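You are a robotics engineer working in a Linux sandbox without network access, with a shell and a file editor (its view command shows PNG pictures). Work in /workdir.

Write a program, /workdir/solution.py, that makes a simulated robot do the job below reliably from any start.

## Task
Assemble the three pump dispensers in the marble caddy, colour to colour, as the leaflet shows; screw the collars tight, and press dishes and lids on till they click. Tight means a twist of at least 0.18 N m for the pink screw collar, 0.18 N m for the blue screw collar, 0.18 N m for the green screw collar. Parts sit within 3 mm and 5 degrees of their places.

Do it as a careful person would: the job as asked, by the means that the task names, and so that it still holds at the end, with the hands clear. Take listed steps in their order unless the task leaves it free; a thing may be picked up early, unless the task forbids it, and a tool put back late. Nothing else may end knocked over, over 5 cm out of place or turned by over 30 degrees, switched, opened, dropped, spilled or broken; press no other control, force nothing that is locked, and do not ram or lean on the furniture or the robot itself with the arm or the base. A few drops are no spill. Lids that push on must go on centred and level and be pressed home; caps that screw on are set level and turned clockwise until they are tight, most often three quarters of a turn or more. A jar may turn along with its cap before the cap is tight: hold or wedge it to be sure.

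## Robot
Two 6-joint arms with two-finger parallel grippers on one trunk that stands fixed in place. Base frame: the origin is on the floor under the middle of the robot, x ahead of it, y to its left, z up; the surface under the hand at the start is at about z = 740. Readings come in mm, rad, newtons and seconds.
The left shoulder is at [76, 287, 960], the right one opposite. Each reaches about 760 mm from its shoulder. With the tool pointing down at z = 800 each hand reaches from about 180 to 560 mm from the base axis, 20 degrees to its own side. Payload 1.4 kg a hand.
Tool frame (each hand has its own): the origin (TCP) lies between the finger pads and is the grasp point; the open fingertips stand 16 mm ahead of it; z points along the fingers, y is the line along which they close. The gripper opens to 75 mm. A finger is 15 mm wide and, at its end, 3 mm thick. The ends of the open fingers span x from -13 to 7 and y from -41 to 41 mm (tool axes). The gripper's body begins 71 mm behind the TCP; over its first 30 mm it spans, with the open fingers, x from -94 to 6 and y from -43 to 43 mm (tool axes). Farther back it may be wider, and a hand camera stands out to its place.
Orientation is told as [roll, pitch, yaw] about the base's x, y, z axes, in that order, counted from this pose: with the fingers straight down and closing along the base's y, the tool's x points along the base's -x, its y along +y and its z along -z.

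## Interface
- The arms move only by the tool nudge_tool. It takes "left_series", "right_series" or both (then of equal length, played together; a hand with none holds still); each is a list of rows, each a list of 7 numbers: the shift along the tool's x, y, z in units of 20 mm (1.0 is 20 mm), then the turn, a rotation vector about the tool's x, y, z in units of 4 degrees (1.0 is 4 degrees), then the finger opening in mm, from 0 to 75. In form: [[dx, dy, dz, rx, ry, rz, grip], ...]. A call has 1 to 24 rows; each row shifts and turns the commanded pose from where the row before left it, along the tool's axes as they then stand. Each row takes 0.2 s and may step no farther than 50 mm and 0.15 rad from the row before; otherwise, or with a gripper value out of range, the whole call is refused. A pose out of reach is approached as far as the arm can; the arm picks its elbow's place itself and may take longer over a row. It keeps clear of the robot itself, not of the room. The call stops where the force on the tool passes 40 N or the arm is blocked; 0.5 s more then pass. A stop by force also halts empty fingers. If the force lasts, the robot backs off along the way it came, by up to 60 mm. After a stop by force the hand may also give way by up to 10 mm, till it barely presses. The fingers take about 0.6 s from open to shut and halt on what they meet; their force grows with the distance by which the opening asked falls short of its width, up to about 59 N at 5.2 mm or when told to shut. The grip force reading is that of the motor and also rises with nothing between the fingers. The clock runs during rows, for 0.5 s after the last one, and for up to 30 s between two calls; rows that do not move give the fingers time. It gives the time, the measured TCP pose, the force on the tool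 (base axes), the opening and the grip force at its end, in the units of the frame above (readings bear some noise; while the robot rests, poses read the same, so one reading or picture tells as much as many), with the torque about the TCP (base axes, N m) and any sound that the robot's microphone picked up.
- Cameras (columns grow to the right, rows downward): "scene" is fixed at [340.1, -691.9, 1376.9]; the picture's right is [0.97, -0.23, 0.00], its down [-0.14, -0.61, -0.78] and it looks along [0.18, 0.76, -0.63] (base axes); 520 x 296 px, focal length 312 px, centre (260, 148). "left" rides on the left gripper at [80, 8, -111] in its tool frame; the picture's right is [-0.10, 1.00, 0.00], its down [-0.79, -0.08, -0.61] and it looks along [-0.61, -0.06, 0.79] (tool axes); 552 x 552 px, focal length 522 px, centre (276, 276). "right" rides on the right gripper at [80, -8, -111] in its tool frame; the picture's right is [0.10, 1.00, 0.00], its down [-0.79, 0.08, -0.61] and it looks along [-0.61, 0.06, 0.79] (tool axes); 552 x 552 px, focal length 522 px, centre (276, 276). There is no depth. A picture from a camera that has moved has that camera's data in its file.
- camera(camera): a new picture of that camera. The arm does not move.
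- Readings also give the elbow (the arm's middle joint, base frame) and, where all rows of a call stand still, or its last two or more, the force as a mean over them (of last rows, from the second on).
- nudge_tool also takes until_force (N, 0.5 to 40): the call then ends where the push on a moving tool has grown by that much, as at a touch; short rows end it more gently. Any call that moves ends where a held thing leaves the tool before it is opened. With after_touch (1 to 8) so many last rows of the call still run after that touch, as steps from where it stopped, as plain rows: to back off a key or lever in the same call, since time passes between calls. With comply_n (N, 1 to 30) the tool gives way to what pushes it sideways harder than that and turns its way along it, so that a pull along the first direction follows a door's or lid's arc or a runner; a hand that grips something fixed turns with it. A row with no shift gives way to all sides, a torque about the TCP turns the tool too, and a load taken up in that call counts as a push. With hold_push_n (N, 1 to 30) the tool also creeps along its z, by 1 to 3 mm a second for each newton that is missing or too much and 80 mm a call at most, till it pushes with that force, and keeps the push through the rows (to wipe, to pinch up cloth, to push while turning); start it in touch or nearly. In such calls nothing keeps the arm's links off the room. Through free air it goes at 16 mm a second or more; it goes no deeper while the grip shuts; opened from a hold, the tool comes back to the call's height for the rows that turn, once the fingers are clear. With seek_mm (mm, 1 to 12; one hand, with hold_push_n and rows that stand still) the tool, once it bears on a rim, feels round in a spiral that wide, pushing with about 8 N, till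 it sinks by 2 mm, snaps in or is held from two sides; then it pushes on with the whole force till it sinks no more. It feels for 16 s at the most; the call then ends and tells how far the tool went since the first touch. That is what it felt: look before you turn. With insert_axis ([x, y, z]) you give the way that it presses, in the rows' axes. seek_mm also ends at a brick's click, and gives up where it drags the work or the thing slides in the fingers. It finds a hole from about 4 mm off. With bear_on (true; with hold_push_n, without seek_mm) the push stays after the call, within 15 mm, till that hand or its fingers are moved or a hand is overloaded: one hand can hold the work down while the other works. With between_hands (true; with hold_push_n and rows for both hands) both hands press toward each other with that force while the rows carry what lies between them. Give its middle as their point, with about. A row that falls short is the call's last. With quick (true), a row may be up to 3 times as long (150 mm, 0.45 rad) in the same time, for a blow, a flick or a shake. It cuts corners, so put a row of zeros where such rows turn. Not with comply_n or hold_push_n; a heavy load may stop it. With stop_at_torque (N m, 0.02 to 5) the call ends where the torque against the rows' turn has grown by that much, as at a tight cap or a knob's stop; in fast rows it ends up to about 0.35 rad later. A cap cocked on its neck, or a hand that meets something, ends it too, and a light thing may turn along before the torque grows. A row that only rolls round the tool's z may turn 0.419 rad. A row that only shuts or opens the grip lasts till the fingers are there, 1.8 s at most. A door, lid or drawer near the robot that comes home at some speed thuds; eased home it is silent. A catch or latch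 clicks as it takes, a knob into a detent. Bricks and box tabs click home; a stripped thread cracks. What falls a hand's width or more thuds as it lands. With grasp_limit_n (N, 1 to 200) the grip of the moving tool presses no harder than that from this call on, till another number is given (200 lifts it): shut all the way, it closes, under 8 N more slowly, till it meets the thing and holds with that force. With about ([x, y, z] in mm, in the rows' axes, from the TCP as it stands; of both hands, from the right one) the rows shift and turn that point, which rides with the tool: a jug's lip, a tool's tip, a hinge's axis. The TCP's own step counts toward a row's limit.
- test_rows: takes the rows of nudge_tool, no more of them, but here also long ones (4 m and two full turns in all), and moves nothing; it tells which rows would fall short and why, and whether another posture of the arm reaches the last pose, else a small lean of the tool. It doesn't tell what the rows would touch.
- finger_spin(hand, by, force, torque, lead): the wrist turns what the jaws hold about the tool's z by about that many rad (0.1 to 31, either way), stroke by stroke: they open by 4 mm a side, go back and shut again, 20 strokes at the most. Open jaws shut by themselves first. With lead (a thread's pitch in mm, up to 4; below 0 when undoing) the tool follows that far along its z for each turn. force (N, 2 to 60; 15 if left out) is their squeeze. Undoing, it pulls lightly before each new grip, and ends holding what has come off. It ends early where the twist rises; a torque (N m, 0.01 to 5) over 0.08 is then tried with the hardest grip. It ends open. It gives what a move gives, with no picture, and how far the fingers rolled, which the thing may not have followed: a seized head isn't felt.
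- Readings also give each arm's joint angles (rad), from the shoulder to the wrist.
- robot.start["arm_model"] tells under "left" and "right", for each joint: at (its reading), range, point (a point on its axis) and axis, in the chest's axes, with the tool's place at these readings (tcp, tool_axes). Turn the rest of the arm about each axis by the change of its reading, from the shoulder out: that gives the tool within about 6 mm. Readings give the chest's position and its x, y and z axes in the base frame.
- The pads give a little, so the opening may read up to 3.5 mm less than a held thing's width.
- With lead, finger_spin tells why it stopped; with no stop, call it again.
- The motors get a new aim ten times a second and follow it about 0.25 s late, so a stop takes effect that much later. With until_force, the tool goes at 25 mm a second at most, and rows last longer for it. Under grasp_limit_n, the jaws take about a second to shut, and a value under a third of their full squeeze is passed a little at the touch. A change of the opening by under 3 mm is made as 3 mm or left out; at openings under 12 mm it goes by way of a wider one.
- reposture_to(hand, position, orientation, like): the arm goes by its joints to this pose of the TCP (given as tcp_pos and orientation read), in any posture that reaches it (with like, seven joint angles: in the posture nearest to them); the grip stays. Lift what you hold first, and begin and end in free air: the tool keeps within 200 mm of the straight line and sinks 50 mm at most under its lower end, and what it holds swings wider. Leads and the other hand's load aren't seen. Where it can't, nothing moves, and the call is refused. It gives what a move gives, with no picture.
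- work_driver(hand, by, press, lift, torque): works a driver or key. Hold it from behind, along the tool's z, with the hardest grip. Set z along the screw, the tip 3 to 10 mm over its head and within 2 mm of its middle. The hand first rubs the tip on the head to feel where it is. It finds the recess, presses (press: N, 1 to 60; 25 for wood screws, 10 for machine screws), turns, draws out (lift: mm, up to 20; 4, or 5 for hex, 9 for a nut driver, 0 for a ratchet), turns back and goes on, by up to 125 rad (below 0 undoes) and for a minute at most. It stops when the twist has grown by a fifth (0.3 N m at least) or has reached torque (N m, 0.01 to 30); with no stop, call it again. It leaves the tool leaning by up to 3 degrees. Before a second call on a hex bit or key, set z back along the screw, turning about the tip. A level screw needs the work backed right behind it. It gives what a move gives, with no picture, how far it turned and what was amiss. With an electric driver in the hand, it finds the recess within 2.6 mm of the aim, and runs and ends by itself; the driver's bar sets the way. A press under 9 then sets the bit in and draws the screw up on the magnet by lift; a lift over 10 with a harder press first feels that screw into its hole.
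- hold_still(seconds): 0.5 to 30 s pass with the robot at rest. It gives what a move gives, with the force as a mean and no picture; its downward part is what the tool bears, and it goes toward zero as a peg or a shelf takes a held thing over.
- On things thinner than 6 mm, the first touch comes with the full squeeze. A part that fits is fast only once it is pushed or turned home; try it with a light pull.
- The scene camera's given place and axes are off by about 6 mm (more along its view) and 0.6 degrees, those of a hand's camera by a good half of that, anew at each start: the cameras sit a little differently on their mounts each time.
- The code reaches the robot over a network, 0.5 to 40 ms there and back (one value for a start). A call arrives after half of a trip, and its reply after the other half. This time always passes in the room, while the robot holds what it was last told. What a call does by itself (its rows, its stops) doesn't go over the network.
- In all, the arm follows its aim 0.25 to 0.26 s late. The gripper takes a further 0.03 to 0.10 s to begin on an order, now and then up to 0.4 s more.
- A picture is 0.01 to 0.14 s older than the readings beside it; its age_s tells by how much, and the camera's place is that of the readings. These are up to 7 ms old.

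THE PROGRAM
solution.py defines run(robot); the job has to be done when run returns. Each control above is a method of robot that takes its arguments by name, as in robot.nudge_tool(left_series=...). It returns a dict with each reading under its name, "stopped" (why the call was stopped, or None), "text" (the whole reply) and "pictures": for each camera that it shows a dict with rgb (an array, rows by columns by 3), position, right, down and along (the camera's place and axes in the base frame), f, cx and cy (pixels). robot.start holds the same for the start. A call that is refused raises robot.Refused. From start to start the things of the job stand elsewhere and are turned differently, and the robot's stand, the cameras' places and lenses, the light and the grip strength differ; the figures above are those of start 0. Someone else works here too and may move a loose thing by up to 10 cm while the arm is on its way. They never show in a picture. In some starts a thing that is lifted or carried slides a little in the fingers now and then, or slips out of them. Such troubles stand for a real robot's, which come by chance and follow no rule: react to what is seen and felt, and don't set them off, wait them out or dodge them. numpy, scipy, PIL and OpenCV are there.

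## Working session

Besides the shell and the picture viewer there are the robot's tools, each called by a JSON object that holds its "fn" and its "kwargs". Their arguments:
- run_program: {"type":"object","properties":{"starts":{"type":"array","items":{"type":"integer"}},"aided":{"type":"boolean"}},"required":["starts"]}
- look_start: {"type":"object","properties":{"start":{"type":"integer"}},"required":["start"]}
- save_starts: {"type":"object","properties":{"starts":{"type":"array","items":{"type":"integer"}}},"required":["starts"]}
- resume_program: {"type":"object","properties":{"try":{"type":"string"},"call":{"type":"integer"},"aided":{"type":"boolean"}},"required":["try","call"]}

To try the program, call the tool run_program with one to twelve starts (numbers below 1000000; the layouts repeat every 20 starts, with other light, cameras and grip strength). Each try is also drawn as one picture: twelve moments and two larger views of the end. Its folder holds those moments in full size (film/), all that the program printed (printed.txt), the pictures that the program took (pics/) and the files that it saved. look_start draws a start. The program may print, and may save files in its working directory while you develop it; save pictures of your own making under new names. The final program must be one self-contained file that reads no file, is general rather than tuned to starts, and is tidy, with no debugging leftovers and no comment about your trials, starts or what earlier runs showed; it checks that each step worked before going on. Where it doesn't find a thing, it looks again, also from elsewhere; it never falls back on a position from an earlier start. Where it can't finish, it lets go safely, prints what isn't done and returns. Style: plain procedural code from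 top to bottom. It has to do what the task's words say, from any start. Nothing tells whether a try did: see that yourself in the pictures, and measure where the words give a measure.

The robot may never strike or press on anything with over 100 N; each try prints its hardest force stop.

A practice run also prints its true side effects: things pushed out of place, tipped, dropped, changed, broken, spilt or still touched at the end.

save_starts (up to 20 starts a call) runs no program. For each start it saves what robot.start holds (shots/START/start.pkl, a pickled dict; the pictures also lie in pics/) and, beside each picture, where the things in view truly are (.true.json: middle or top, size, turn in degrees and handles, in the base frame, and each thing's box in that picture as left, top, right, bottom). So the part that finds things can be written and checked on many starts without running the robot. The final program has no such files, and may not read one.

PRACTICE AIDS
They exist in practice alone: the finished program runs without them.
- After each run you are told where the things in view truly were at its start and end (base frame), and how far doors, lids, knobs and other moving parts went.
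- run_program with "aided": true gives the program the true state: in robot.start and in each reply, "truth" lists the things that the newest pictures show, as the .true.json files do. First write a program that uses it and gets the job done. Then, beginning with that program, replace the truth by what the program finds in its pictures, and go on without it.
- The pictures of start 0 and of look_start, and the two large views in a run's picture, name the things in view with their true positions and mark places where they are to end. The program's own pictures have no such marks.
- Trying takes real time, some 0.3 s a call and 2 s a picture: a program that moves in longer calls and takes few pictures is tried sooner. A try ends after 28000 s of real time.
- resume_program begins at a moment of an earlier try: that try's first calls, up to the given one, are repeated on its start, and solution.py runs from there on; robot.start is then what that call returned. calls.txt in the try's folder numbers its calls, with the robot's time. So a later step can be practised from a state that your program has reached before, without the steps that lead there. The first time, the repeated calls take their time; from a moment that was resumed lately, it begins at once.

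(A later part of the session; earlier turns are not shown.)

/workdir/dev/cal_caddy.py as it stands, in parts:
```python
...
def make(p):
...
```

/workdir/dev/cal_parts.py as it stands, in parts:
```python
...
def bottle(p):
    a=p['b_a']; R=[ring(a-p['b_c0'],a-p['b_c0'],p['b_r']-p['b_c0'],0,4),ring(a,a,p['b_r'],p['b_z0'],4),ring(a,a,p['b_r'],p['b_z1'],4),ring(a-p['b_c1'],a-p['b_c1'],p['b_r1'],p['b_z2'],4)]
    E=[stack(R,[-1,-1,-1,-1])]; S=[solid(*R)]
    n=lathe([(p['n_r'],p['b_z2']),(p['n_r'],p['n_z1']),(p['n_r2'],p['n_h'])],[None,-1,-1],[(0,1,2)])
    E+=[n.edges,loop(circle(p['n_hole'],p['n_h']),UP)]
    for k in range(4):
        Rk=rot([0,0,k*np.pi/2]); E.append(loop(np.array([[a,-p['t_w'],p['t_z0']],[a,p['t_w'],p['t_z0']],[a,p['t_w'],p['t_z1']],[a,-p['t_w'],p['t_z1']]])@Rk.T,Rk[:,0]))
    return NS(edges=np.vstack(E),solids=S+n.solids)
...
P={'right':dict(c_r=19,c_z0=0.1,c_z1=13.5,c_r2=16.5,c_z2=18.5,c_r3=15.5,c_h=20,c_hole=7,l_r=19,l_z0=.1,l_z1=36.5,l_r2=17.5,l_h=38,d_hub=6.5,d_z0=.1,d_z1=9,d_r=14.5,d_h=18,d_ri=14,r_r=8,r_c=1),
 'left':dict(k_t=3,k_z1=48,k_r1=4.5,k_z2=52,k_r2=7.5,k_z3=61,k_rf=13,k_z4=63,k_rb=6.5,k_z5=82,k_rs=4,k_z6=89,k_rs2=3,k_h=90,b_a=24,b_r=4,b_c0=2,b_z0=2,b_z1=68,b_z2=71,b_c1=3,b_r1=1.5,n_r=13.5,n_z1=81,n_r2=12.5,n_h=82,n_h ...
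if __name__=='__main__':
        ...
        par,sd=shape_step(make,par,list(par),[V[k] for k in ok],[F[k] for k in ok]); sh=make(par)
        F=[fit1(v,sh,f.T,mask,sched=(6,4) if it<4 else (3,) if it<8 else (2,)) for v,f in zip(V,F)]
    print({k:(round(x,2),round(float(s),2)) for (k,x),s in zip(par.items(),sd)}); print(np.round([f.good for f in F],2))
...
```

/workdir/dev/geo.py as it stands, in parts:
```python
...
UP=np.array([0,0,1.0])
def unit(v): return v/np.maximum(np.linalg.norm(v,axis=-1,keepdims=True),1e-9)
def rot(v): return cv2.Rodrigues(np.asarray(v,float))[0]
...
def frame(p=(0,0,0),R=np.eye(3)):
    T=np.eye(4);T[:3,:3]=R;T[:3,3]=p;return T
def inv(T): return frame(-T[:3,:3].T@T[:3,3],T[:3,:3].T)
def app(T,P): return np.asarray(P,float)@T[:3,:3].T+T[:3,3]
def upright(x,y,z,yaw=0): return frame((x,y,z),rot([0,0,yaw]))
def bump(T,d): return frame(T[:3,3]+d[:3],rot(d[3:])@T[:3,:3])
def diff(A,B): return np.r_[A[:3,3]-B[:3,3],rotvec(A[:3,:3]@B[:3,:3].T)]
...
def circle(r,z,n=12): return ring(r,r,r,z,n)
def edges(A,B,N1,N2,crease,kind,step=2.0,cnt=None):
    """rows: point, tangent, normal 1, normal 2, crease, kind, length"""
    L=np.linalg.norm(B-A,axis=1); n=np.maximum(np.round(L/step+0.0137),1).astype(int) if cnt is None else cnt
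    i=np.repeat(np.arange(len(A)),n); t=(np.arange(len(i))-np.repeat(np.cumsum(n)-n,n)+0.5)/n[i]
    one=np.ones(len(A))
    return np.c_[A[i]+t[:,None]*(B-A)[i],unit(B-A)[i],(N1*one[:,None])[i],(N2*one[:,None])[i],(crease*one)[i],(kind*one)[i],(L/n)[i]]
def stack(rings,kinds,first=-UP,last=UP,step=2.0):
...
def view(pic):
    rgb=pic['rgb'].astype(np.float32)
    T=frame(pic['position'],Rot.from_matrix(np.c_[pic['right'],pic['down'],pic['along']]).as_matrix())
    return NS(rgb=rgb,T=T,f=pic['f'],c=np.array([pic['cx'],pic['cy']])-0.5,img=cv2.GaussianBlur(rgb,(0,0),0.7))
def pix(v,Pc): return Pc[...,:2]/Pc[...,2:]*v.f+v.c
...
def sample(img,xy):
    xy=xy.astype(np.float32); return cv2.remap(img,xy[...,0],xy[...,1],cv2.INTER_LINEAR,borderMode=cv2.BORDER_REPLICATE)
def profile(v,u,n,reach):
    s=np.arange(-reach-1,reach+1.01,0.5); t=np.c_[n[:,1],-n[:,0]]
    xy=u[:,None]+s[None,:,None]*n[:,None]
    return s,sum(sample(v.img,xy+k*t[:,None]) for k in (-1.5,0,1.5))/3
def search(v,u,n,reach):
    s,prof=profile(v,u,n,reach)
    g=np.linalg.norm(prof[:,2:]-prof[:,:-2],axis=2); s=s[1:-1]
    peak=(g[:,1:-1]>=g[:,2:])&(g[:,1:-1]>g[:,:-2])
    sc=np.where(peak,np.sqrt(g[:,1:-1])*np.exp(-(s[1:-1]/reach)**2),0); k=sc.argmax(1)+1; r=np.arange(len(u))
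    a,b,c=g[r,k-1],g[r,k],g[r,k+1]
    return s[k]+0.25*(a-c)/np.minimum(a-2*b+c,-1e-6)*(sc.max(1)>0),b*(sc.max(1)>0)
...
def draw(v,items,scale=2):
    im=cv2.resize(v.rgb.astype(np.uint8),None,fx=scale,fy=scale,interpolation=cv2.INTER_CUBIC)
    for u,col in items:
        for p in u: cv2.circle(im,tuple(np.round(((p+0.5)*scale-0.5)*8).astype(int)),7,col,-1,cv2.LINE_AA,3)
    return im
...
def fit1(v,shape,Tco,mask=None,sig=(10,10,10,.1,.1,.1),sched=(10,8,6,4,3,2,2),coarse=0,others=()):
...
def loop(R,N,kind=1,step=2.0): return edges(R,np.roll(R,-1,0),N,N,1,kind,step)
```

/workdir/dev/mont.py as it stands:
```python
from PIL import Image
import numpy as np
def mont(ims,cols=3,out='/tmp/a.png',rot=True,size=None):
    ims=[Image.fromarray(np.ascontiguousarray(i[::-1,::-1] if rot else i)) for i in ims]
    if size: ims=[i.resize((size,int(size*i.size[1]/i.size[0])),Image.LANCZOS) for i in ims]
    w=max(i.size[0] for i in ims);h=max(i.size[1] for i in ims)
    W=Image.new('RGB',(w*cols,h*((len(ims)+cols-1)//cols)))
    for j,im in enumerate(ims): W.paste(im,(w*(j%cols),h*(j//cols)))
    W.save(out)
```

View /tmp/a.png

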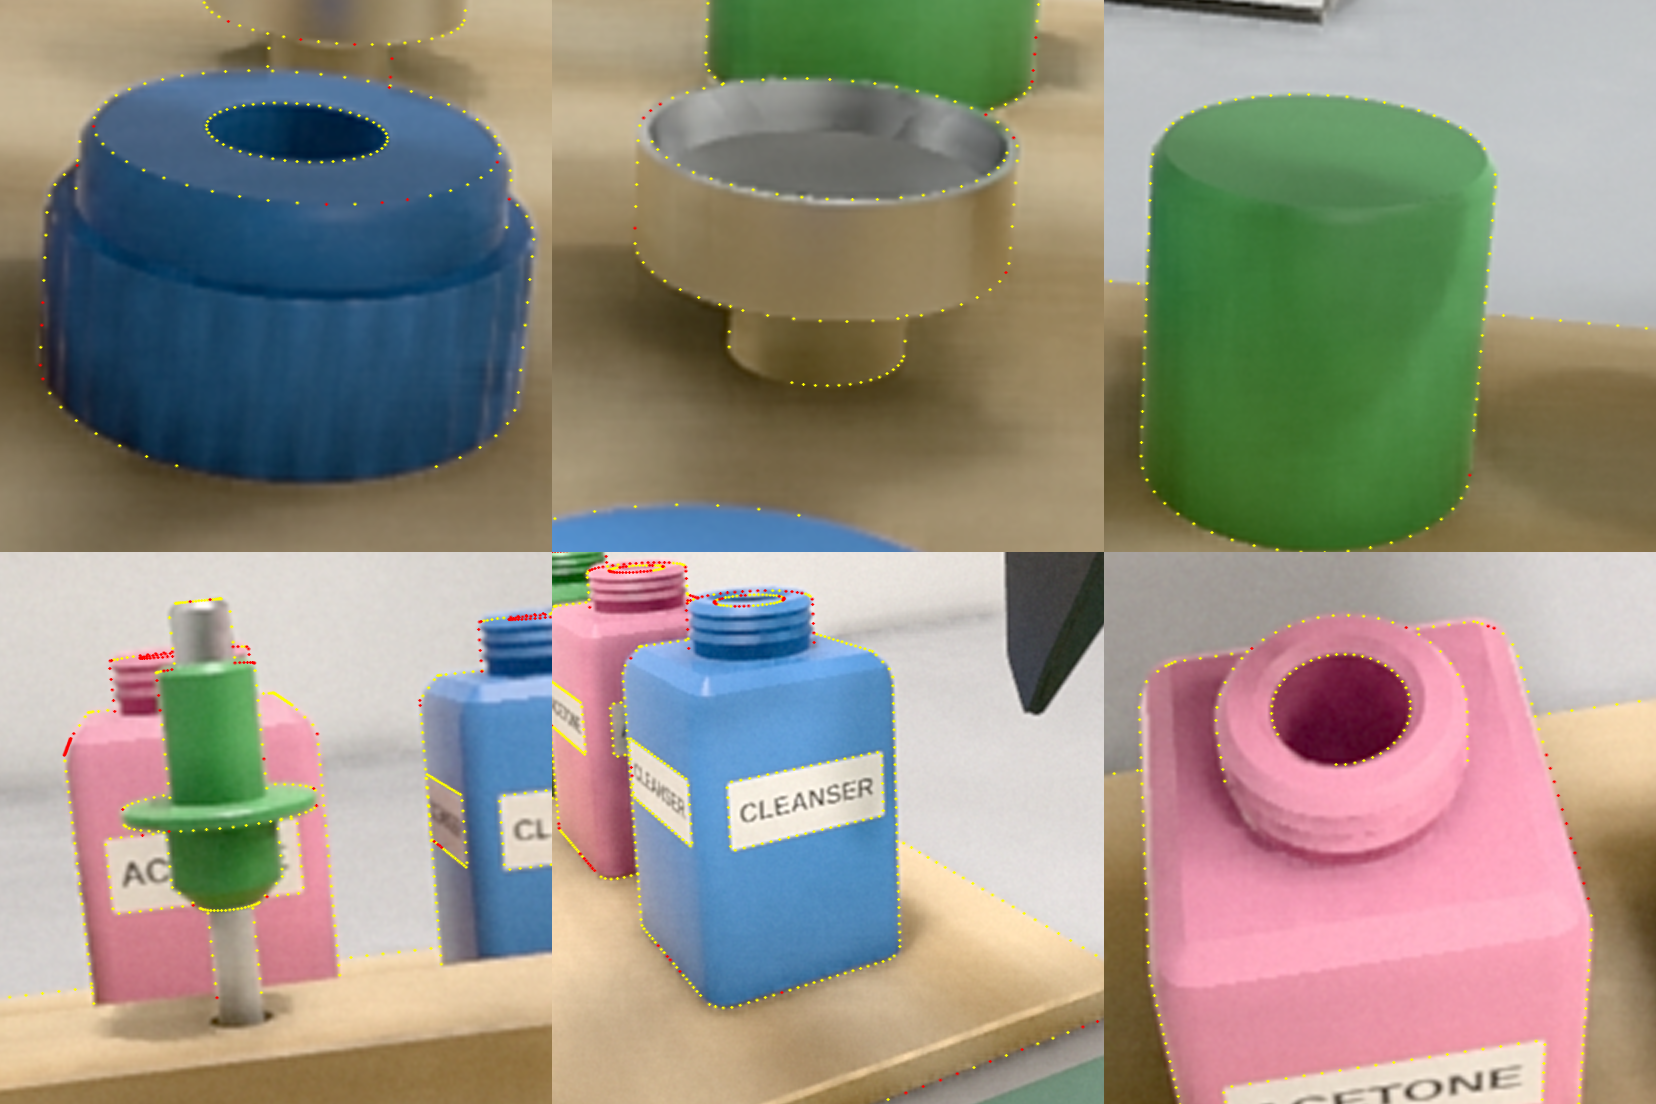

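```bash
cd /workdir; python3 - <<'EOF'
s=open('/workdir/dev/cal_parts.py').read()
s=s.replace("""(p['n_r'],p['n_z1']),(p['n_r2'],p['n_h'])],[None,-1,-1],[(0,1,2)])""","""(p['n_r'],p['n_z1']),(p['n_r2'],p['n_h'])],[None,-1,-1],[(0,1,2)])
    c=circle(p['n_hole'],p['n_hz']); w=-unit(c*[1,1,0]); hole=[edges(c,np.roll(c,-1,0),unit(w+UP),unit(w+UP),1,4)]
    c=circle(p['n_ho'],p['n_h']); hole.append(edges(c,np.roll(c,-1,0),UP,unit(w+UP),0,1))""").replace("E+=[n.edges,loop(circle(p['n_hole'],p['n_h']),UP)]","E+=[n.edges]+hole")
s=s.replace("k_z1=48,k_r1=4.5,k_z2=52,k_r2=7.5,k_z3=61,k_rf=13,k_z4=63,k_rb=6.5,k_z5=82,k_rs=4,k_z6=89,k_rs2=3,k_h=90,b_a=24,b_r=4,b_c0=2,b_z0=2,b_z1=68,b_z2=71,b_c1=3,b_r1=1.5,n_r=13.5,n_z1=81,n_r2=12.5,n_h=82,n_hole=8,t_w=19,t_z0=32,t_z1=48","k_z1=49.8,k_r1=4.2,k_z2=53,k_r2=7.4,k_z3=62,k_rf=12.8,k_z4=64,k_rb=6.4,k_z5=81.2,k_rs=4,k_z6=89,k_rs2=3,k_h=90,b_a=24,b_r=5,b_c0=1,b_z0=1.2,b_z1=66,b_z2=70,b_c1=4,b_r1=1.5,n_r=14,n_z1=79.7,n_r2=12,n_h=82,n_hole=7.7,n_hz=80.7,n_ho=9,t_w=18.1,t_z0=34.6,t_z1=49")
s=s.replace("(6,4) if it<4 else (3,) if it<8 else (2,)","(3,) if it<4 else (2,)")
open('/workdir/dev/cal_parts.py','w').write(s)
EOF
./py dev/cal_parts.py left &
cat > dev/cal_finger.py <<'EOF'
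from geo import *; from mont import *; import pickle
from scipy.optimize import least_squares
from scipy.sparse import lil_matrix
def mount(h):
    s=1 if h=='left' else -1
    return frame((80.3,8*s,-111),rot(np.radians([-28.46,-31.39,91.73] if s>0 else [-30.57,-27.75,81.08])))
views=[]
for i in range(20):
    s=pickle.load(open(f'/workdir/shots/{i}/start.pkl','rb'))
    for h in ['left','right']: views.append((len(views),h,75.,view(s['pictures'][h])))
L=pickle.load(open('/workdir/runs/005_start6/log.pkl','rb'))
for t,r,p in L:
    if t=='grip' and r['left_opening']>20: views.append((12,'left',r['left_opening'],view(p)))
V0=np.array([[6.5,16,-38],[6.5,7,-12],[6.5,2.8,15.5],[6.5,0,16],[-8,0,16],[-17,.5,6],[-33,1.4,-14]],float)
def pts(V,o):
    P=[];D=[]
    for sg in (-1,1):
        W=V*[1,sg,1]+[0,sg*o/2,0]
        for k,(a,b) in enumerate(zip(W,W[1:])):
            n=[12,14,3,8,6,10][k]; t=(np.arange(n)+.5)/n; P.append(a+t[:,None]*(b-a)); D.append(np.tile(unit(b-a),(n,1)))
    return np.vstack(P),np.vstack(D)
def proj(V,o,h,d,v):
    P,D=pts(V,o); Ti=inv(bump(mount(h),d)); u=pix(v,app(Ti,P)); t=unit(pix(v,app(Ti,P+.1*D))-u); return u,np.c_[-t[:,1],t[:,0]]
d=np.zeros((40,6)); V=V0.copy()
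def dark_score(v,u,n):
    g=np.log(v.img.max(2)+10); a=sample(g,(u+2.5*n)[None])[0]-sample(g,(u-2.5*n)[None])[0]; k=len(u)//2; return np.clip(np.r_[a[:k],-a[k:]],-.7,.7)
for j,h,o,v in views[:40]:
    g=cv2.GaussianBlur(np.log(v.img.max(2)+10),(0,0),1.5); P,D=pts(V,o); M=mount(h); u,n=proj(V,o,h,d[j],v); k=len(u)//2; n[k:]*=-1
    G=np.stack(np.meshgrid(*[np.arange(-12,12.1,1)]*3),-1).reshape(-1,3); U=pix(v,(P[None]-G[:,None]-M[:3,3])@M[:3,:3])
    sc=np.clip(sample(g,U+3*n)-sample(g,U-3*n),-.8,.8).mean(1); sg=np.sign(sc[np.abs(sc).argmax()]); d[j,:3]=G[np.abs(sc).argmax()]
for reach in (6,4,3,2,2):
    meas=[]
    for j,h,o,v in views:
        u,n=proj(V,o,h,d[j],v); s,g=search(v,u,n,reach); meas.append((u+s[:,None]*n,(g>8)&(u>4).all(1)&(u<548).all(1)))
    def res(x):
        Vv=x[:21].reshape(7,3); dd=x[21:].reshape(40,6); R=[]
        for (j,h,o,v),(m,w) in zip(views,meas):
            u,n=proj(Vv,o,h,dd[j],v); R.append(((m-u)*n).sum(1)*w/0.4)
        return np.r_[np.concatenate(R),(dd/[3,3,3,.005,.005,.005]).ravel(),(Vv-V0).ravel()/2]
    n=len(meas[0][0]); sp=lil_matrix((n*len(views)+261,261)); sp[:n*len(views),:21]=1
    for k,(j,*_) in enumerate(views): sp[k*n:k*n+n,21+6*j:27+6*j]=1
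    for k in range(240): sp[n*len(views)+k,21+k]=1
    for k in range(21): sp[n*len(views)+240+k,k]=1
    from scipy.optimize._numdiff import approx_derivative
    x=np.r_[V.ravel(),d.ravel()]
    for it in range(3):
        r=res(x); Jm=approx_derivative(res,x,method='2-point',abs_step=1e-5,sparsity=sp).toarray(); w=1/(1+(r/reach)**2); w[n*len(views):]=1
        x=x-np.linalg.solve((Jm.T*w)@Jm,(Jm.T*w)@r)
    V=x[:21].reshape(7,3); d=x[21:].reshape(40,6); print(reach,np.median(np.abs(r))*.4)
print(V.round(2).tolist()); print(d.mean(0).round(3),d.std(0).round(3),np.abs(d).max(0).round(3)); print(d[12].round(3),d[13].round(3))
mont([draw(v,[(proj(V,o,h,d[j],v)[0],(255,255,0))],1)[130:400] for j,h,o,v in [views[0],views[7],views[-1]]])
EOF
./py dev/cal_finger.py; wait
```

```text
6 0.11395888712307845
4 0.08825418887839076
3 0.08269613731840021
2 0.08144635011609297
2 0.08062319911238798
[[6.19, 17.88, -37.24], [5.91, 7.55, -11.77], [5.86, 2.65, 15.73], [5.01, 0.16, 15.76], [-5.3, 0.13, 15.57], [-17.78, 0.15, 1.85], [-32.49, 1.13, -14.47]]
[ 0.034 -0.25   0.229 -0.001  0.     0.001] [2.899e+00 1.738e+00 3.422e+00 4.000e-03 3.000e-03 3.000e-03] [6.511e+00 4.633e+00 8.254e+00 9.000e-03 8.000e-03 5.000e-03]
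[ 4.948e+00  1.254e+00 -3.341e+00  4.000e-03  1.000e-03 -0.000e+00] [ 2.794e+00  5.770e-01  2.565e+00 -3.000e-03 -0.000e+00 -2.000e-03]
[0.89 0.85 0.87 0.81 0.89 0.8  0.7  0.85 0.88 0.83 0.87 0.9 ]
{'k_t': (3.0, 0.05), 'k_z1': (49.68, 0.18), 'k_r1': (4.14, 0.29), 'k_z2': (52.8, 0.18), 'k_r2': (7.4, 0.07), 'k_z3': (61.86, 0.11), 'k_rf': (12.78, 0.05), 'k_z4': (63.7, 0.13), 'k_rb': (6.43, 0.04), 'k_z5': (80.65, 0.17), 'k_rs': (3.94, 0.05), 'k_z6': (88.96, 0.21), 'k_rs2': (3.08, 0.48), 'k_h': (89.65, 0.25), 'b_a': (24.14, 0.03), 'b_r': (5.85, 0.17), 'b_c0': (1.11, 0.11), 'b_z0': (1.51, 0.17), 'b_z1': (64.66, 0.13), 'b_z2': (69.82, 0.15), 'b_c1': (4.74, 0.24), 'b_r1': (-0.11, 0.68), 'n_r': (13.99, 0.05), 'n_z1': (79.73, 0.24), 'n_r2': (12.47, 0.14), 'n_h': (81.83, 0.11), 'n_hole': (7.8, 0.04), 'n_hz': (80.33, 0.1), 'n_ho': (9.08, 0.18), 't_w': (18.11, 0.05), 't_z0': (34.55, 0.08), 't_z1': (48.88, 0.08)}
[0.91 0.87 0.88 0.8  0.9  0.91 0.83 0.89 0.93 0.82 0.87 0.92]
```

View /tmp/a.png

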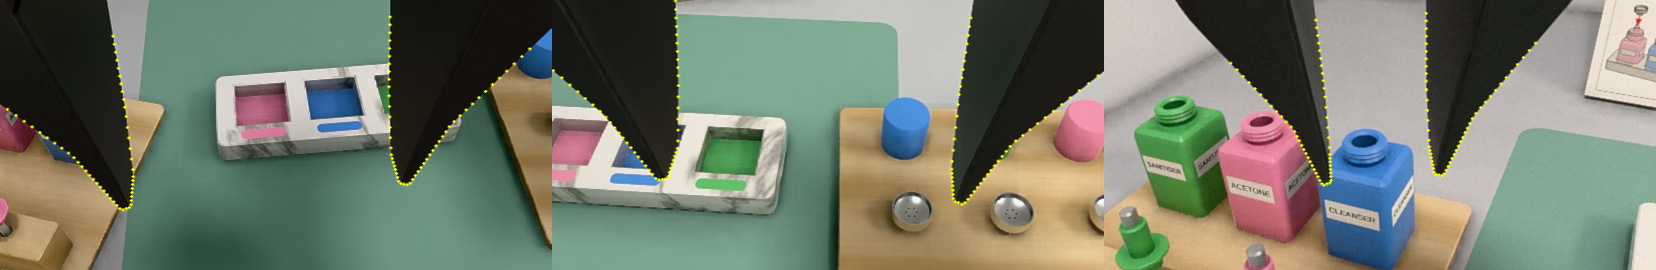

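```bash
cd /workdir
cat > /tmp/t.py <<'EOF'
import re
src=open('/workdir/dev/cal_caddy.py').read(); exec(src[:src.index("idx=[")]); import kin
np.set_printoptions(precision=2,suppress=True,linewidth=170)
print([r['left_joint angles'] for t,r,p in L if t=='lb'][3])
L=pickle.load(open('/workdir/runs/004_start3/log.pkl','rb')); S=[x for x in L if x[0].startswith('step')]
sh=make(par); TW=upright(483,40,740,-np.pi/2); m=cv2.dilate((S[0][2]['rgb'].max(2)<50).astype(np.uint8),np.ones((9,9)))>0
M=frame((80.3,-8,-111),rot(np.radians([-30.57,-27.75,81.08]))); f=None; D=[]
for t,r,p in S:
    v=view(p); f=fit1(v,sh,inv(v.T)@TW if f is None else f.T,m,coarse=40); Tt=frame(r['right_tcp_pos'],Rot.from_euler('xyz',r['right_orientation']).as_matrix()@kin.R0)
    true=TW@inv(f.T)@inv(M); D.append(np.r_[diff(v.T@inv(M),Tt)[:3],diff(true,v.T@inv(M))*[1,1,1,57,57,57],f.good])
D=np.array(D); D[:,3:9]-=D[:,3:9].mean(0)
for (t,_,_),d in list(zip(S,D))[::2]: print(t.ljust(9),d)
print(D.std(0))
EOF
./py /tmp/t.py
```

```text
[-0.349, -0.103, 0.0, 2.836, -0.314, 1.335, -0.262]
step0_2   [-0.24  1.3   0.09  0.29 -0.3   0.18 -0.01  0.   -0.1   0.99]
step0_6   [-0.59  1.59  0.35 -0.69  0.48 -0.17  0.03 -0.    0.13  0.91]
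step0_6   [-0.48  1.25  0.2  -0.58  0.69 -0.05  0.01 -0.    0.11  0.9 ]
step0_2   [-0.26  1.6  -0.14  0.28 -0.44 -0.14 -0.04  0.01 -0.04  0.99]
step0_-2  [-0.38  1.39 -0.14  1.07 -0.82 -0.5  -0.06  0.05 -0.09  0.88]
step0_-6  [-0.46  1.24  0.09  0.51 -0.32 -0.62 -0.04  0.06 -0.07  0.88]
step0_-6  [-0.28  1.14  0.06  0.03 -0.03 -0.22  0.01  0.03 -0.07  0.86]
step0_-2  [-0.23  1.36  0.12 -1.56  0.59  0.19  0.06  0.03  0.15  0.86]
step1_2   [-0.38  1.43  0.2  -0.76  0.8   0.03  0.09  0.01  0.12  0.95]
step1_6   [-0.73  1.69  0.17  0.09 -0.6  -0.15  0.03  0.07 -0.07  0.96]
step1_6   [-0.32  1.41 -0.45  0.04 -0.03  0.27  0.06  0.04 -0.05  0.97]
step1_2   [-0.46  1.36  0.02 -0.76  1.23 -0.26  0.01  0.02  0.13  0.85]
step1_-2  [-0.67  1.48  0.09 -0.65  1.01 -0.37 -0.03 -0.01  0.15  0.88]
step1_-6  [-0.5   1.58  0.19 -0.66  0.72 -0.28 -0.06 -0.05  0.12  0.91]
step1_-6  [-0.52  1.29  0.07  0.07  0.05 -0.05 -0.08 -0.05  0.01  0.94]
step1_-2  [-0.41  1.6  -0.04  0.75 -0.83  0.24  0.   -0.04 -0.07  0.99]
step2_2   [-0.61  1.38  0.2   0.66 -0.55  0.01  0.   -0.01 -0.09  0.99]
step2_6   [-0.46  1.35  0.21  0.23 -0.32 -0.07  0.01 -0.02 -0.05  0.99]
step2_6   [-0.54  1.3  -0.05  0.46 -0.41  0.14  0.   -0.02 -0.06  0.91]
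step2_2   [-0.44  1.33  0.13  0.52 -0.36  0.14  0.   -0.01 -0.07  0.98]
step2_-2  [-0.37  1.36 -0.08  0.42 -0.35  0.15  0.02 -0.03 -0.08  0.99]
step2_-6  [-0.22  1.43 -0.06  0.45 -0.34  0.24  0.04 -0.02 -0.08  0.98]
step2_-6  [-0.56  1.38 -0.1   0.26 -0.26  0.16  0.01 -0.01 -0.03  0.91]
step2_-2  [-0.23  1.73  0.12  0.29 -0.49 -0.12 -0.01 -0.03 -0.05  0.89]
[0.14 0.16 0.16 0.58 0.63 0.23 0.04 0.03 0.09 0.05]
```

```bash
cd /workdir
cat > dev/p1.py <<'EOF'
"""Assemble three pump dispensers in the caddy: bottles, cores, collars, dishes, lids.

Each hand camera is calibrated on its own fingers and on the caddy.  Parts are then
found and followed by fitting their outlines to the pictures.  Lengths are in mm,
angles in rad, and poses are 4 x 4 matrices in the base frame unless named otherwise.
"""
from types import SimpleNamespace as Record

import cv2
import numpy as np
from scipy.spatial import ConvexHull
from scipy.spatial.transform import Rotation

UP = np.array([0.0, 0.0, 1.0])
DEG = np.pi / 180
TABLE_Z, BOARD_Z = 740.0, 748.0
COLOURS = ("pink", "blue", "green")
TINTS = {"pink": 1, "blue": 2, "green": 3, "steel": 4}
LAST_ROW = 405                      # the gripper's body hides the picture from here on
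RANDOM = np.random.default_rng(0)


class Trouble(Exception):
    """A step did not work out."""


# ---------------------------------------------------------------- geometry

def unit(v):
    return v / np.maximum(np.linalg.norm(v, axis=-1, keepdims=True), 1e-9)


def rot(vector):
    return cv2.Rodrigues(np.asarray(vector, float))[0]


def rotvec(matrix):
    return Rotation.from_matrix(matrix).as_rotvec()


def frame(place=(0, 0, 0), axes=np.eye(3)):
    pose = np.eye(4)
    pose[:3, :3], pose[:3, 3] = axes, place
    return pose


def upright(x, y, z, yaw=0.0):
    return frame((x, y, z), rot((0, 0, yaw)))


def inv(pose):
    return frame(-pose[:3, :3].T @ pose[:3, 3], pose[:3, :3].T)


def carry(pose, points):
    return np.asarray(points, float) @ pose[:3, :3].T + pose[:3, 3]


def bump(pose, step):
    """The pose shifted by step[:3] and turned about its own origin by step[3:]."""
    return frame(pose[:3, 3] + step[:3], rot(step[3:]) @ pose[:3, :3])


def gap(a, b):
    """The step that bumps b into a."""
    return np.r_[a[:3, 3] - b[:3, 3], rotvec(a[:3, :3] @ b[:3, :3].T)]


def raised(pose, height):
    return frame(height * UP) @ pose


def yaw_of(pose):
    return np.arctan2(-pose[0, 1], pose[1, 1])


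def lean_of(pose):
    return np.arccos(np.clip(pose[2, 2], -1, 1))


# ---------------------------------------------------------------- shapes
# A shape has edge samples (point, direction, the normals of its two faces, whether it
# shows only as an outline, whether it lies in a hole, length), convex solids that hide
# what is behind them, and points at which its colour shows.

def ring(half_x, half_y, radius, z, n=4, at=(0, 0)):
    """A rounded rectangle, or a circle if the radius fills it."""
    points = []
    for k, (sx, sy) in enumerate(((1, 1), (-1, 1), (-1, -1), (1, -1))):
        t = (k + np.arange(n + (half_x > radius)) / n) * np.pi / 2
        points.append(np.c_[at[0] + sx * (half_x - radius) + radius * np.cos(t),
                            at[1] + sy * (half_y - radius) + radius * np.sin(t), np.full(len(t), z)])
    return np.vstack(points)


def circle(radius, z, n=12):
    return ring(radius, radius, radius, z, n)


def square(half, z, at=(0, 0)):
    return np.array([(at[0] + sx * half, at[1] + sy * half, z) for sx, sy in ((1, 1), (-1, 1), (-1, -1), (1, -1))])


def segments(a, b, face1, face2, outline=False, sunk=False, step=2.0):
    length = np.linalg.norm(b - a, axis=1)
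    count = np.maximum(np.round(length / step), 1).astype(int)
    i = np.repeat(np.arange(len(a)), count)
    t = (np.arange(len(i)) - np.repeat(np.cumsum(count) - count, count) + 0.5) / count[i]
    ones = np.ones((len(a), 1))
    rest = np.c_[unit(b - a), face1 * ones, face2 * ones, outline * ones, sunk * ones, length / count]
    return np.c_[a[i] + t[:, None] * (b - a)[i], rest[i]]


def loop(points, face1, face2=None, **how):
    return segments(points, np.roll(points, -1, 0), face1, face1 if face2 is None else face2, **how)


def inward(points):
    return unit(np.cross(UP, np.roll(points, -1, 0) - points))


def stack(rings, kinds, step=2.0):
    """Edges of a body given by rings from the foot up; a ring is an (o)utline, a (c)rease or unseen (-)."""
    faces = [unit(np.cross(np.roll(a + b, -1, 0) - a - b, b - a + np.roll(b - a, -1, 0)))
             for a, b in zip(rings, rings[1:])]
    edges = [loop(points, below, above, outline=kind == "o", step=step)
             for points, below, above, kind in zip(rings, [-UP] + faces, faces + [UP], kinds) if kind != "-"]
    edges += [segments(a, b, np.roll(face, 1, 0), face, outline=True, step=step)
              for a, b, face in zip(rings, rings[1:], faces) if b[0, 2] - a[0, 2] > 2.5]
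    return np.vstack(edges)


def solid(*points):
    planes = ConvexHull(np.vstack(points)).equations
    return planes[np.unique(np.round(planes, 2), axis=0, return_index=True)[1]]


def lathe(profile, kinds, pieces, spots, extra=()):
    edges = stack([circle(r, z) for r, z in profile], kinds)
    solids = [solid(*[circle(*profile[k], 5) for k in piece]) for piece in pieces]
    return Record(edges=np.vstack([edges, *extra]), solids=solids, spots=np.vstack(spots), height=profile[-1][1],
                  radius=max(r for r, _ in profile), round=True)


def bottle_shape():
    body = [ring(23.0, 23.0, 4.4, 0), ring(24.1, 24.1, 5.5, 1.4), ring(24.1, 24.1, 5.5, 64.8), ring(19.5, 19.5, 1, 69.9)]
    bore, mouth = circle(7.8, 80.4), circle(9.1, 81.9)
    label = np.array([(24.1, -18.1, 34.6), (24.1, 18.1, 34.6), (24.1, 18.1, 48.9), (24.1, -18.1, 48.9)])
    turns = [rot(UP * k * np.pi / 2) for k in range(4)]
    shape = lathe([(14, 69.9), (14, 79.8), (12.5, 81.9)], "-oo", [(0, 1, 2)], [square(17, 68), square(8, 69)],
                  [stack(body, "oooo"), loop(bore, unit(inward(bore) + UP), sunk=True),
                   loop(mouth, UP, unit(inward(mouth) + UP), outline=True)]
                  + [loop(label @ turn.T, turn[:, 0]) for turn in turns])
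    shape.solids.append(solid(*body))
    shape.radius, shape.round = 31.0, False
    return shape


def caddy_shape():
    body = [ring(110, 42, 7.8, 0.6, 6), ring(110, 42, 7.8, 25, 6), ring(109, 41, 6.8, 26, 6)]
    edges = [stack(body, "ooo", step=3)]
    for x in WELLS:
        mouth, neck = square(25.9, 26, (x, WELL_Y)), square(24.3, 24.3, (x, WELL_Y))
        edges += [loop(ring(19.9, 4.95, 4, 26.1, at=(x, STRIPE_Y)), UP),
                  loop(mouth, UP, unit(inward(mouth) + UP), outline=True, step=3),
                  loop(neck, inward(neck), sunk=True, step=3)]
    spots = np.array([(x + dx, STRIPE_Y, 26) for x in WELLS for dx in (-12, 0, 12)], float)
    return Record(edges=np.vstack(edges), solids=[solid(*body)], spots=spots, height=26.0, radius=118.0, round=False)


def finger_shape(opening):
    """Both fingers in the tool frame, as the hand camera sees them."""
    rim = np.array([(6.19, 17.88, -37.24), (5.91, 7.55, -11.77), (5.86, 2.65, 15.73), (5.01, 0.16, 15.76),
                    (-5.3, 0.13, 15.57), (-17.78, 0.15, 1.85), (-32.49, 1.13, -14.47)])
    root = np.array([(6, 3, -70), (6, 30, -70), (-80, 4, -70), (-5.3, 2.6, 15.5)])
    edges, solids = [], []
    for side in (-1, 1):
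        points, back = (p * (1, side, 1) + (0, side * opening / 2, 0) for p in (rim, root))
        edges.append(segments(points[:-1], points[1:], -UP, -UP))
        solids += [solid(points[1:], [(6, side * (opening / 2 + 0.7), -12)]),
                   solid(points[[0, 1, 6]], back[:3], [(6, side * (opening / 2 + 0.7), -12)])]
    return Record(edges=np.vstack(edges), solids=solids, round=False)


WELLS, WELL_Y, WELL_FLOOR, STRIPE_Y = (-68.05, 0.0, 68.05), 4.0, 8.0, -32.1
SHAPES = {
    "caddy": caddy_shape(),
    "bottle": bottle_shape(),
    "core": lathe([(3, 0), (3, 49.8), (4.1, 49.8), (7.4, 52.9), (7.4, 62), (12.8, 62), (12.8, 63.8), (6.4, 63.8),
                   (6.4, 80.8), (3.95, 80.8), (3.95, 89), (3.05, 89.8)], "o-oo-oo-o-oo",
                  [(0, 1), (2, 3, 4), (5, 6), (7, 8), (9, 10, 11)], [circle(8, 63, 1), circle(2, 71, 1)]),
    "collar": lathe([(18.75, 0.2), (18.75, 13.3), (16.55, 13.3), (16.55, 18), (15.55, 19.85)], "oo-oo",
                    [(0, 1), (2, 3, 4)], [circle(12, 18, 2)], [loop(circle(6.95, 19.85), UP)]),
    "dish": lathe([(7.05, 0.1), (7.05, 8.9), (14.8, 8.9), (14.8, 18)], "o-oo", [(0, 1), (2, 3)], [circle(7, 18, 2)],
                  [loop(circle(14.05, 18), UP, inward(circle(14.05, 18)), outline=True)]),
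    "lid": lathe([(19.05, 0.2), (19.05, 36), (18, 38.05)], "ooo", [(0, 1, 2)], [circle(12, 36, 1), circle(12, 12, 1)]),
}


# ---------------------------------------------------------------- vision

def make_view(picture, pose):
    """A picture with its camera's pose, its colour classes and its distance to edges in 8 directions."""
    rgb = picture["rgb"].astype(np.float32)
    smooth = cv2.GaussianBlur(rgb, (0, 0), 1.1)
    r, g, b = np.moveaxis(smooth + 6, 2, 0)
    tint = np.zeros(r.shape, np.uint8)
    tint[(smooth.max(2) - smooth.min(2) < 0.2 * smooth.max(2))] = TINTS["steel"]
    tint[(g < 0.83 * r) & (b > 1.02 * g)] = TINTS["pink"]
    tint[(r < 0.7 * b) & (g < 0.92 * b)] = TINTS["blue"]
    tint[np.maximum(r, b) < 0.8 * g] = TINTS["green"]
    dx, dy = (cv2.Sobel(np.sqrt(smooth + 10), -1, *axis) for axis in ((1, 0), (0, 1)))
    xx, xy, yy = (dx * dx).sum(2), (dx * dy).sum(2), (dy * dy).sum(2)
    angle, strength = 0.5 * np.arctan2(2 * xy, xx - yy), 100 * np.sqrt(xx + yy)
    edge = cv2.Canny((strength * np.cos(angle)).astype(np.int16), (strength * np.sin(angle)).astype(np.int16),
                     60, 110, L2gradient=True) > 0
    near = np.stack([cv2.distanceTransform((~edge | (np.cos(2 * angle - k * np.pi / 4) < 0.7)).astype(np.uint8),
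                                           cv2.DIST_L2, 3) for k in range(8)])
    return Record(image=cv2.GaussianBlur(rgb, (0, 0), 0.7), tint=tint, near=np.minimum(near, 99), pose=pose,
                  f=picture["f"], centre=np.array([picture["cx"], picture["cy"]]) - 0.5, screens=[])


def pixels(view, points):
    seen = (points - view.pose[:3, 3]) @ view.pose[:3, :3]
    return seen[..., :2] / np.maximum(seen[..., 2:], 1) * view.f + view.centre


def in_picture(view, at):
    return (at > 4).all(-1) & (at < (view.tint.shape[1] - 5, LAST_ROW)).all(-1)


def lookup(table, at, *layer):
    at = np.clip(np.round(at).astype(int), 0, np.array(table.shape[:-3:-1]) - 1)
    return table[(*layer, at[..., 1], at[..., 0])]


def hidden(planes, points, eye, margin):
    """Whether a convex solid, grown by the margin, lies between each point and the eye."""
    a = points @ planes[:, :3].T + planes[:, 3] - margin
    b = planes[:, :3] @ eye + planes[:, 3] - margin
    t = a / np.where(np.abs(a - b) < 1e-9, 1e-9, a - b)
    return np.maximum(np.where(a > b, t, 0).max(1), 0) < np.minimum(np.where(a < b, t, 1).min(1), 1)


def screened(view, points, screens):
    """Whether any of the screens (shape, pose, margin) hides each point."""
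    covered = np.zeros(len(points), bool)
    for shape, pose, margin in list(view.screens) + list(screens):
        back = inv(pose)
        for planes in shape.solids:
            covered |= hidden(planes, carry(back, points), carry(back, view.pose[:3, 3]), margin)
    return covered


def outline(view, shape, pose, screens=()):
    """The edge samples that the camera can see: base points, pixels, picture normals and weights."""
    edges, eye = shape.edges, carry(inv(pose), view.pose[:3, 3])
    ray = unit(eye - edges[:, :3])
    face1, face2 = (edges[:, 6:9] * ray).sum(1), (edges[:, 9:12] * ray).sum(1)
    shown = np.where(edges[:, 12] > 0, face1 * face2 < 0, np.maximum(face1, face2) > 0.1)
    shown &= in_picture(view, pixels(view, carry(pose, edges[:, :3])))
    edges, ray = edges[shown], ray[shown]
    start = edges[:, :3] + ray * np.where(edges[:, 13:14] > 0, 1.8 / np.clip(ray[:, 2:], 0.25, 1), 0.3)
    shown = ~screened(view, carry(pose, edges[:, :3]), screens)
    for planes in shape.solids:
        shown &= ~hidden(planes, start, eye, -0.1)
    edges = edges[shown]
    points = carry(pose, edges[:, :3])
    at = pixels(view, points)
    along = pixels(view, points + 0.1 * edges[:, 3:6] @ pose[:3, :3].T) - at
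    weight = np.minimum(10 * np.linalg.norm(along, axis=1) * edges[:, 14], 6) / 6
    return points, at, unit(along)[:, ::-1] * (-1, 1), weight


def direction_bins(normals):
    return np.round(np.arctan2(normals[:, 1], normals[:, 0]) * 8 / np.pi).astype(int) % 8


def nearest_edges(view, at, normals, reach):
    """For each sample, how far along its normal the likeliest edge lies, and that edge's strength."""
    steps = np.arange(-reach - 1, reach + 1.01, 0.5)
    line = at[:, None] + steps[None, :, None] * normals[:, None]
    across = (normals[:, ::-1] * (1, -1))[:, None]
    shade = sum(cv2.remap(view.image, (line + k * across).astype(np.float32), None, cv2.INTER_LINEAR,
                          borderMode=cv2.BORDER_REPLICATE) for k in (-1.5, 0, 1.5)) / 3
    slope, steps = np.linalg.norm(shade[:, 2:] - shade[:, :-2], axis=2), steps[2:-2]
    before, middle, after = slope[:, :-2], slope[:, 1:-1], slope[:, 2:]
    merit = np.where((middle > before) & (middle >= after), np.sqrt(middle) * np.exp(-(steps / reach) ** 2), 0)
    best = np.arange(len(at)), merit.argmax(1)
    fine = 0.25 * (before - after)[best] / np.minimum((before - 2 * middle + after)[best], -1e-6)
    found = merit[best] > 0
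    return (steps[best[1]] + fine) * found, middle[best] * found


def refine(view, shape, pose, prior, spread, screens=(), reaches=(5, 3, 2, 2)):
    """Least-squares fit of a shape's pose to the picture's edges; spread is the prior's doubt per axis."""
    stiffness = np.diag(np.asarray(spread, float) ** -2)
    for reach in reaches:
        points, at, normals, weight = outline(view, shape, pose, screens)
        if weight.sum() < 12:
            return Record(pose=pose, quality=0.0, support=0.0, doubt=np.diag(np.square(spread)))
        offset, strength = nearest_edges(view, at, normals, reach)
        seen = carry(inv(view.pose), points)
        pull = view.f * np.c_[normals, -(normals * seen[:, :2]).sum(1) / seen[:, 2]] / seen[:, 2:] @ view.pose[:3, :3].T
        slopes = np.c_[pull, np.cross(points - pose[:3, 3], pull)]
        step, strayed = np.zeros(6), gap(pose, prior)
        for scale in reach * np.array([0.8, 0.6, 0.4, 0.3, 0.25]):
            trust = weight * strength ** 2 / (strength ** 2 + 64) / (1 + ((offset - slopes @ step) / scale) ** 2) ** 2
            weighted = slopes.T * trust * (2 / reach) ** 2
            step = np.linalg.solve(weighted @ slopes + stiffness, weighted @ offset - stiffness @ strayed)
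        pose = bump(pose, step)
    agree = weight * (np.abs(offset - slopes @ step) < 1.0) * (strength > 3)
    every, agreed = ((pull.T * w) @ pull + np.eye(3) for w in (weight, agree))
    weakest = np.linalg.eigvals(np.linalg.solve(every, agreed)).real.min()
    return Record(pose=pose, quality=0.5 * (weakest + agree.sum() / weight.sum()), support=agree.sum(),
                  doubt=np.linalg.inv(weighted @ slopes + stiffness))


def coarse(view, shape, prior, spread, screens):
    """Home in on the pose by drawing many near the prior and keeping those that lie best on edges."""
    points, at, normals, weight = outline(view, shape, prior, screens)
    if len(points) < 12:
        return prior
    some = RANDOM.choice(len(points), 120, p=weight / weight.sum())
    arms, bins = points[some] - prior[:3, 3], direction_bins(normals[some])
    spread = np.asarray(spread, float)
    steps = RANDOM.normal(size=(600, 6)) * spread
    for blur in (8, 6, 4, 3, 2.5, 2, 2):
        moved = prior[:3, 3] + steps[:, None, :3] + arms @ Rotation.from_rotvec(steps[:, 3:]).as_matrix().swapaxes(1, 2)
        distance = lookup(view.near, pixels(view, moved), bins)
        merit = (1 / (1 + (distance / blur) ** 2)).mean(1) - 0.002 * ((steps / spread) ** 2).sum(1)
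        best = steps[np.argsort(-merit)[:20]]
        scatter = (best - best.mean(0))[RANDOM.integers(20, size=(2, 280))]
        steps = np.vstack([best, best[RANDOM.integers(10, size=280)] + 0.5 * (scatter[0] - scatter[1])
                           + RANDOM.normal(size=(280, 6)) * spread * 0.015 * blur])
    return bump(prior, best[0])


def locate(view, shape, prior, spread, screens=(), tries=3):
    """The best fit of a shape near the prior pose."""
    fits = [refine(view, shape, prior, prior, spread, screens)]
    for _ in range(tries):
        if max(fit.quality for fit in fits) > 0.9:
            break
        fits.append(refine(view, shape, coarse(view, shape, prior, spread, screens), prior, spread, screens))
    return max(fits, key=lambda fit: fit.quality * fit.support ** 0.2)


def has_tint(view, at, colour):
    tint = lookup(view.tint, at)
    return tint == TINTS[colour] if colour else (tint > 0) & (tint < TINTS["steel"])


def tint_share(view, shape, pose, colour, screens=()):
    """The share of the shape's unhidden colour spots that show this colour (None: any of the three)."""
    points = carry(pose, shape.spots)
    at = pixels(view, points)
    shown = in_picture(view, at) & ~screened(view, points, screens)
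    return has_tint(view, at[shown], colour).mean() if shown.any() else 0.0


def scan(view, shape, colour, middle, reach, yaws=(0.0,), count=4):
    """The likeliest upright poses of a shape on the level of middle, within reach of it."""
    offsets = np.stack(np.meshgrid(np.arange(-21, 22, 3.0), np.arange(-21, 22, 3.0), [0.0]), -1).reshape(-1, 3)
    tiles = np.arange(-np.ceil(reach / 45 - 0.5), np.ceil(reach / 45 + 0.5)) * 45
    found = []
    for dx in tiles:
        for dy in tiles:
            for yaw in yaws:
                pose = upright(middle[0] + dx, middle[1] + dy, middle[2], yaw)
                at = pixels(view, carry(pose, shape.spots) + offsets[:, None])
                share = (has_tint(view, at, colour) & in_picture(view, at)).mean(1)
                if share.max() < 0.45:
                    continue
                points, _, normals, weight = outline(view, shape, pose)
                if weight.sum() < 12:
                    continue
                shifts, share = offsets[share >= 0.45], share[share >= 0.45]
                distance = lookup(view.near, pixels(view, points + shifts[:, None]), direction_bins(normals))
                merit = 1 / (1 + (distance / 4) ** 2) @ weight / (weight.sum() + 10) + 0.3 * share
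                found.append((merit.max(), frame(shifts[merit.argmax()]) @ pose))
    poses = []
    for _, pose in sorted(found, key=lambda item: -item[0]):
        if len(poses) < count and all(np.linalg.norm(gap(pose, other)[:3]) > 10 for other in poses):
            poses.append(pose)
    return poses

EOF
cat > dev/t_vis.py <<'EOF'
from p1 import *; import pickle,json,time
from mont import mont
def draw(v,rgb,items,scale=1):
    im=cv2.resize(rgb,None,fx=scale,fy=scale,interpolation=cv2.INTER_CUBIC)
    for u,col in items:
        for p in u: cv2.circle(im,tuple(np.round(((p+0.5)*scale-0.5)*8).astype(int)),6,col,-1,cv2.LINE_AA,3)
    return im
def pp(p): return frame(p['position'],Rotation.from_matrix(np.c_[p['right'],p['down'],p['along']]).as_matrix())
if __name__=='__main__':
    ims=[]
    for i,h in [(0,'right'),(9,'right'),(3,'left')]:
        p=pickle.load(open(f'/workdir/shots/{i}/start.pkl','rb'))['pictures'][h]; t=time.time(); v=make_view(p,pp(p)); print(time.time()-t)
        im=np.array([[0,0,0],[255,100,180],[50,100,255],[0,200,0],[110,110,110]],np.uint8)[v.tint]; im[v.near.min(0)==0]=255; ims.append(im)
    mont(ims)
    L=pickle.load(open('/workdir/runs/005_start6/log.pkl','rb')); C=pickle.load(open('/tmp/camposes.pkl','rb')); t=time.time(); out=[]
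    for i,T,g in C[1::2]:
        p=L[i][2]; h=p['hand']; v=make_view(p,pp(p)); r=L[i][1]
        tool=frame(r[h+'_tcp_pos'],Rotation.from_euler('xyz',r[h+'_orientation']).as_matrix()@np.diag([-1,1,-1]))
        f=locate(v,finger_shape(75),tool,(4,4,4,.005,.005,.005),tries=6); v.screens=[(finger_shape(75),f.pose,1.0)]
        c=locate(v,SHAPES['caddy'],upright(535,24,740,-92*DEG),(10,10,8,.03,.03,.03),tries=4)
        d=gap(upright(535,24,740,-92*DEG)@inv(c.pose)@v.pose,T)
        out.append(f'{f.quality:.2f}/{c.quality:.2f}({g:.2f}) {np.linalg.norm(d[:3]):.1f}')
    print(' | '.join(out)); print((time.time()-t)/len(out))
EOF
./py dev/t_vis.py
```

```text
0.10870718955993652
0.09302401542663574
0.07747077941894531
1.00/0.79(0.88) 0.1 | 1.00/0.99(1.00) 0.1 | 0.99/0.70(0.72) 16.5 | 0.96/0.90(0.94) 0.3 | 1.00/0.83(0.73) 0.6 | 0.97/0.75(0.71) 12.5 | 0.98/0.80(0.87) 0.1 | 0.98/0.98(0.98) 0.1 | 0.97/0.81(0.88) 0.1 | 0.98/0.85(0.88) 0.1 | 1.00/0.80(0.85) 0.3 | 0.96/0.85(0.90) 0.0 | 0.98/0.85(0.91) 0.3 | 0.98/0.85(0.76) 16.6 | 1.00/0.81(0.93) 0.4 | 1.00/0.89(0.92) 0.0 | 1.00/0.88(0.90) 0.1 | 1.00/0.77(0.85) 2.4 | 0.96/0.97(0.96) 0.3 | 1.00/0.87(0.91) 0.0 | 1.00/0.89(0.91) 0.1 | 0.96/0.88(0.88) 0.1 | 1.00/0.84(0.94) 0.1 | 1.00/0.98(0.97) 0.6 | 1.00/0.89(0.75) 11.0 | 1.00/0.86(0.90) 0.1 | 0.98/0.78(0.86) 0.1 | 1.00/0.99(0.98) 0.6 | 1.00/0.99(0.99) 0.2 | 1.00/0.80(0.89) 0.1 | 0.99/0.89(0.77) 11.2 | 1.00/0.90(0.85) 1.8 | 0.98/0.79(0.71) 10.7 | 1.00/0.71(0.86) 0.1 | 0.97/0.91(0.84) 1.1 | 1.00/0.91(0.75) 12.8 | 1.00/0.80(0.91) 0.2 | 1.00/0.99(0.99) 0.3 | 1.00/0.96(0.91) 0.1
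0.1844012187077449
```

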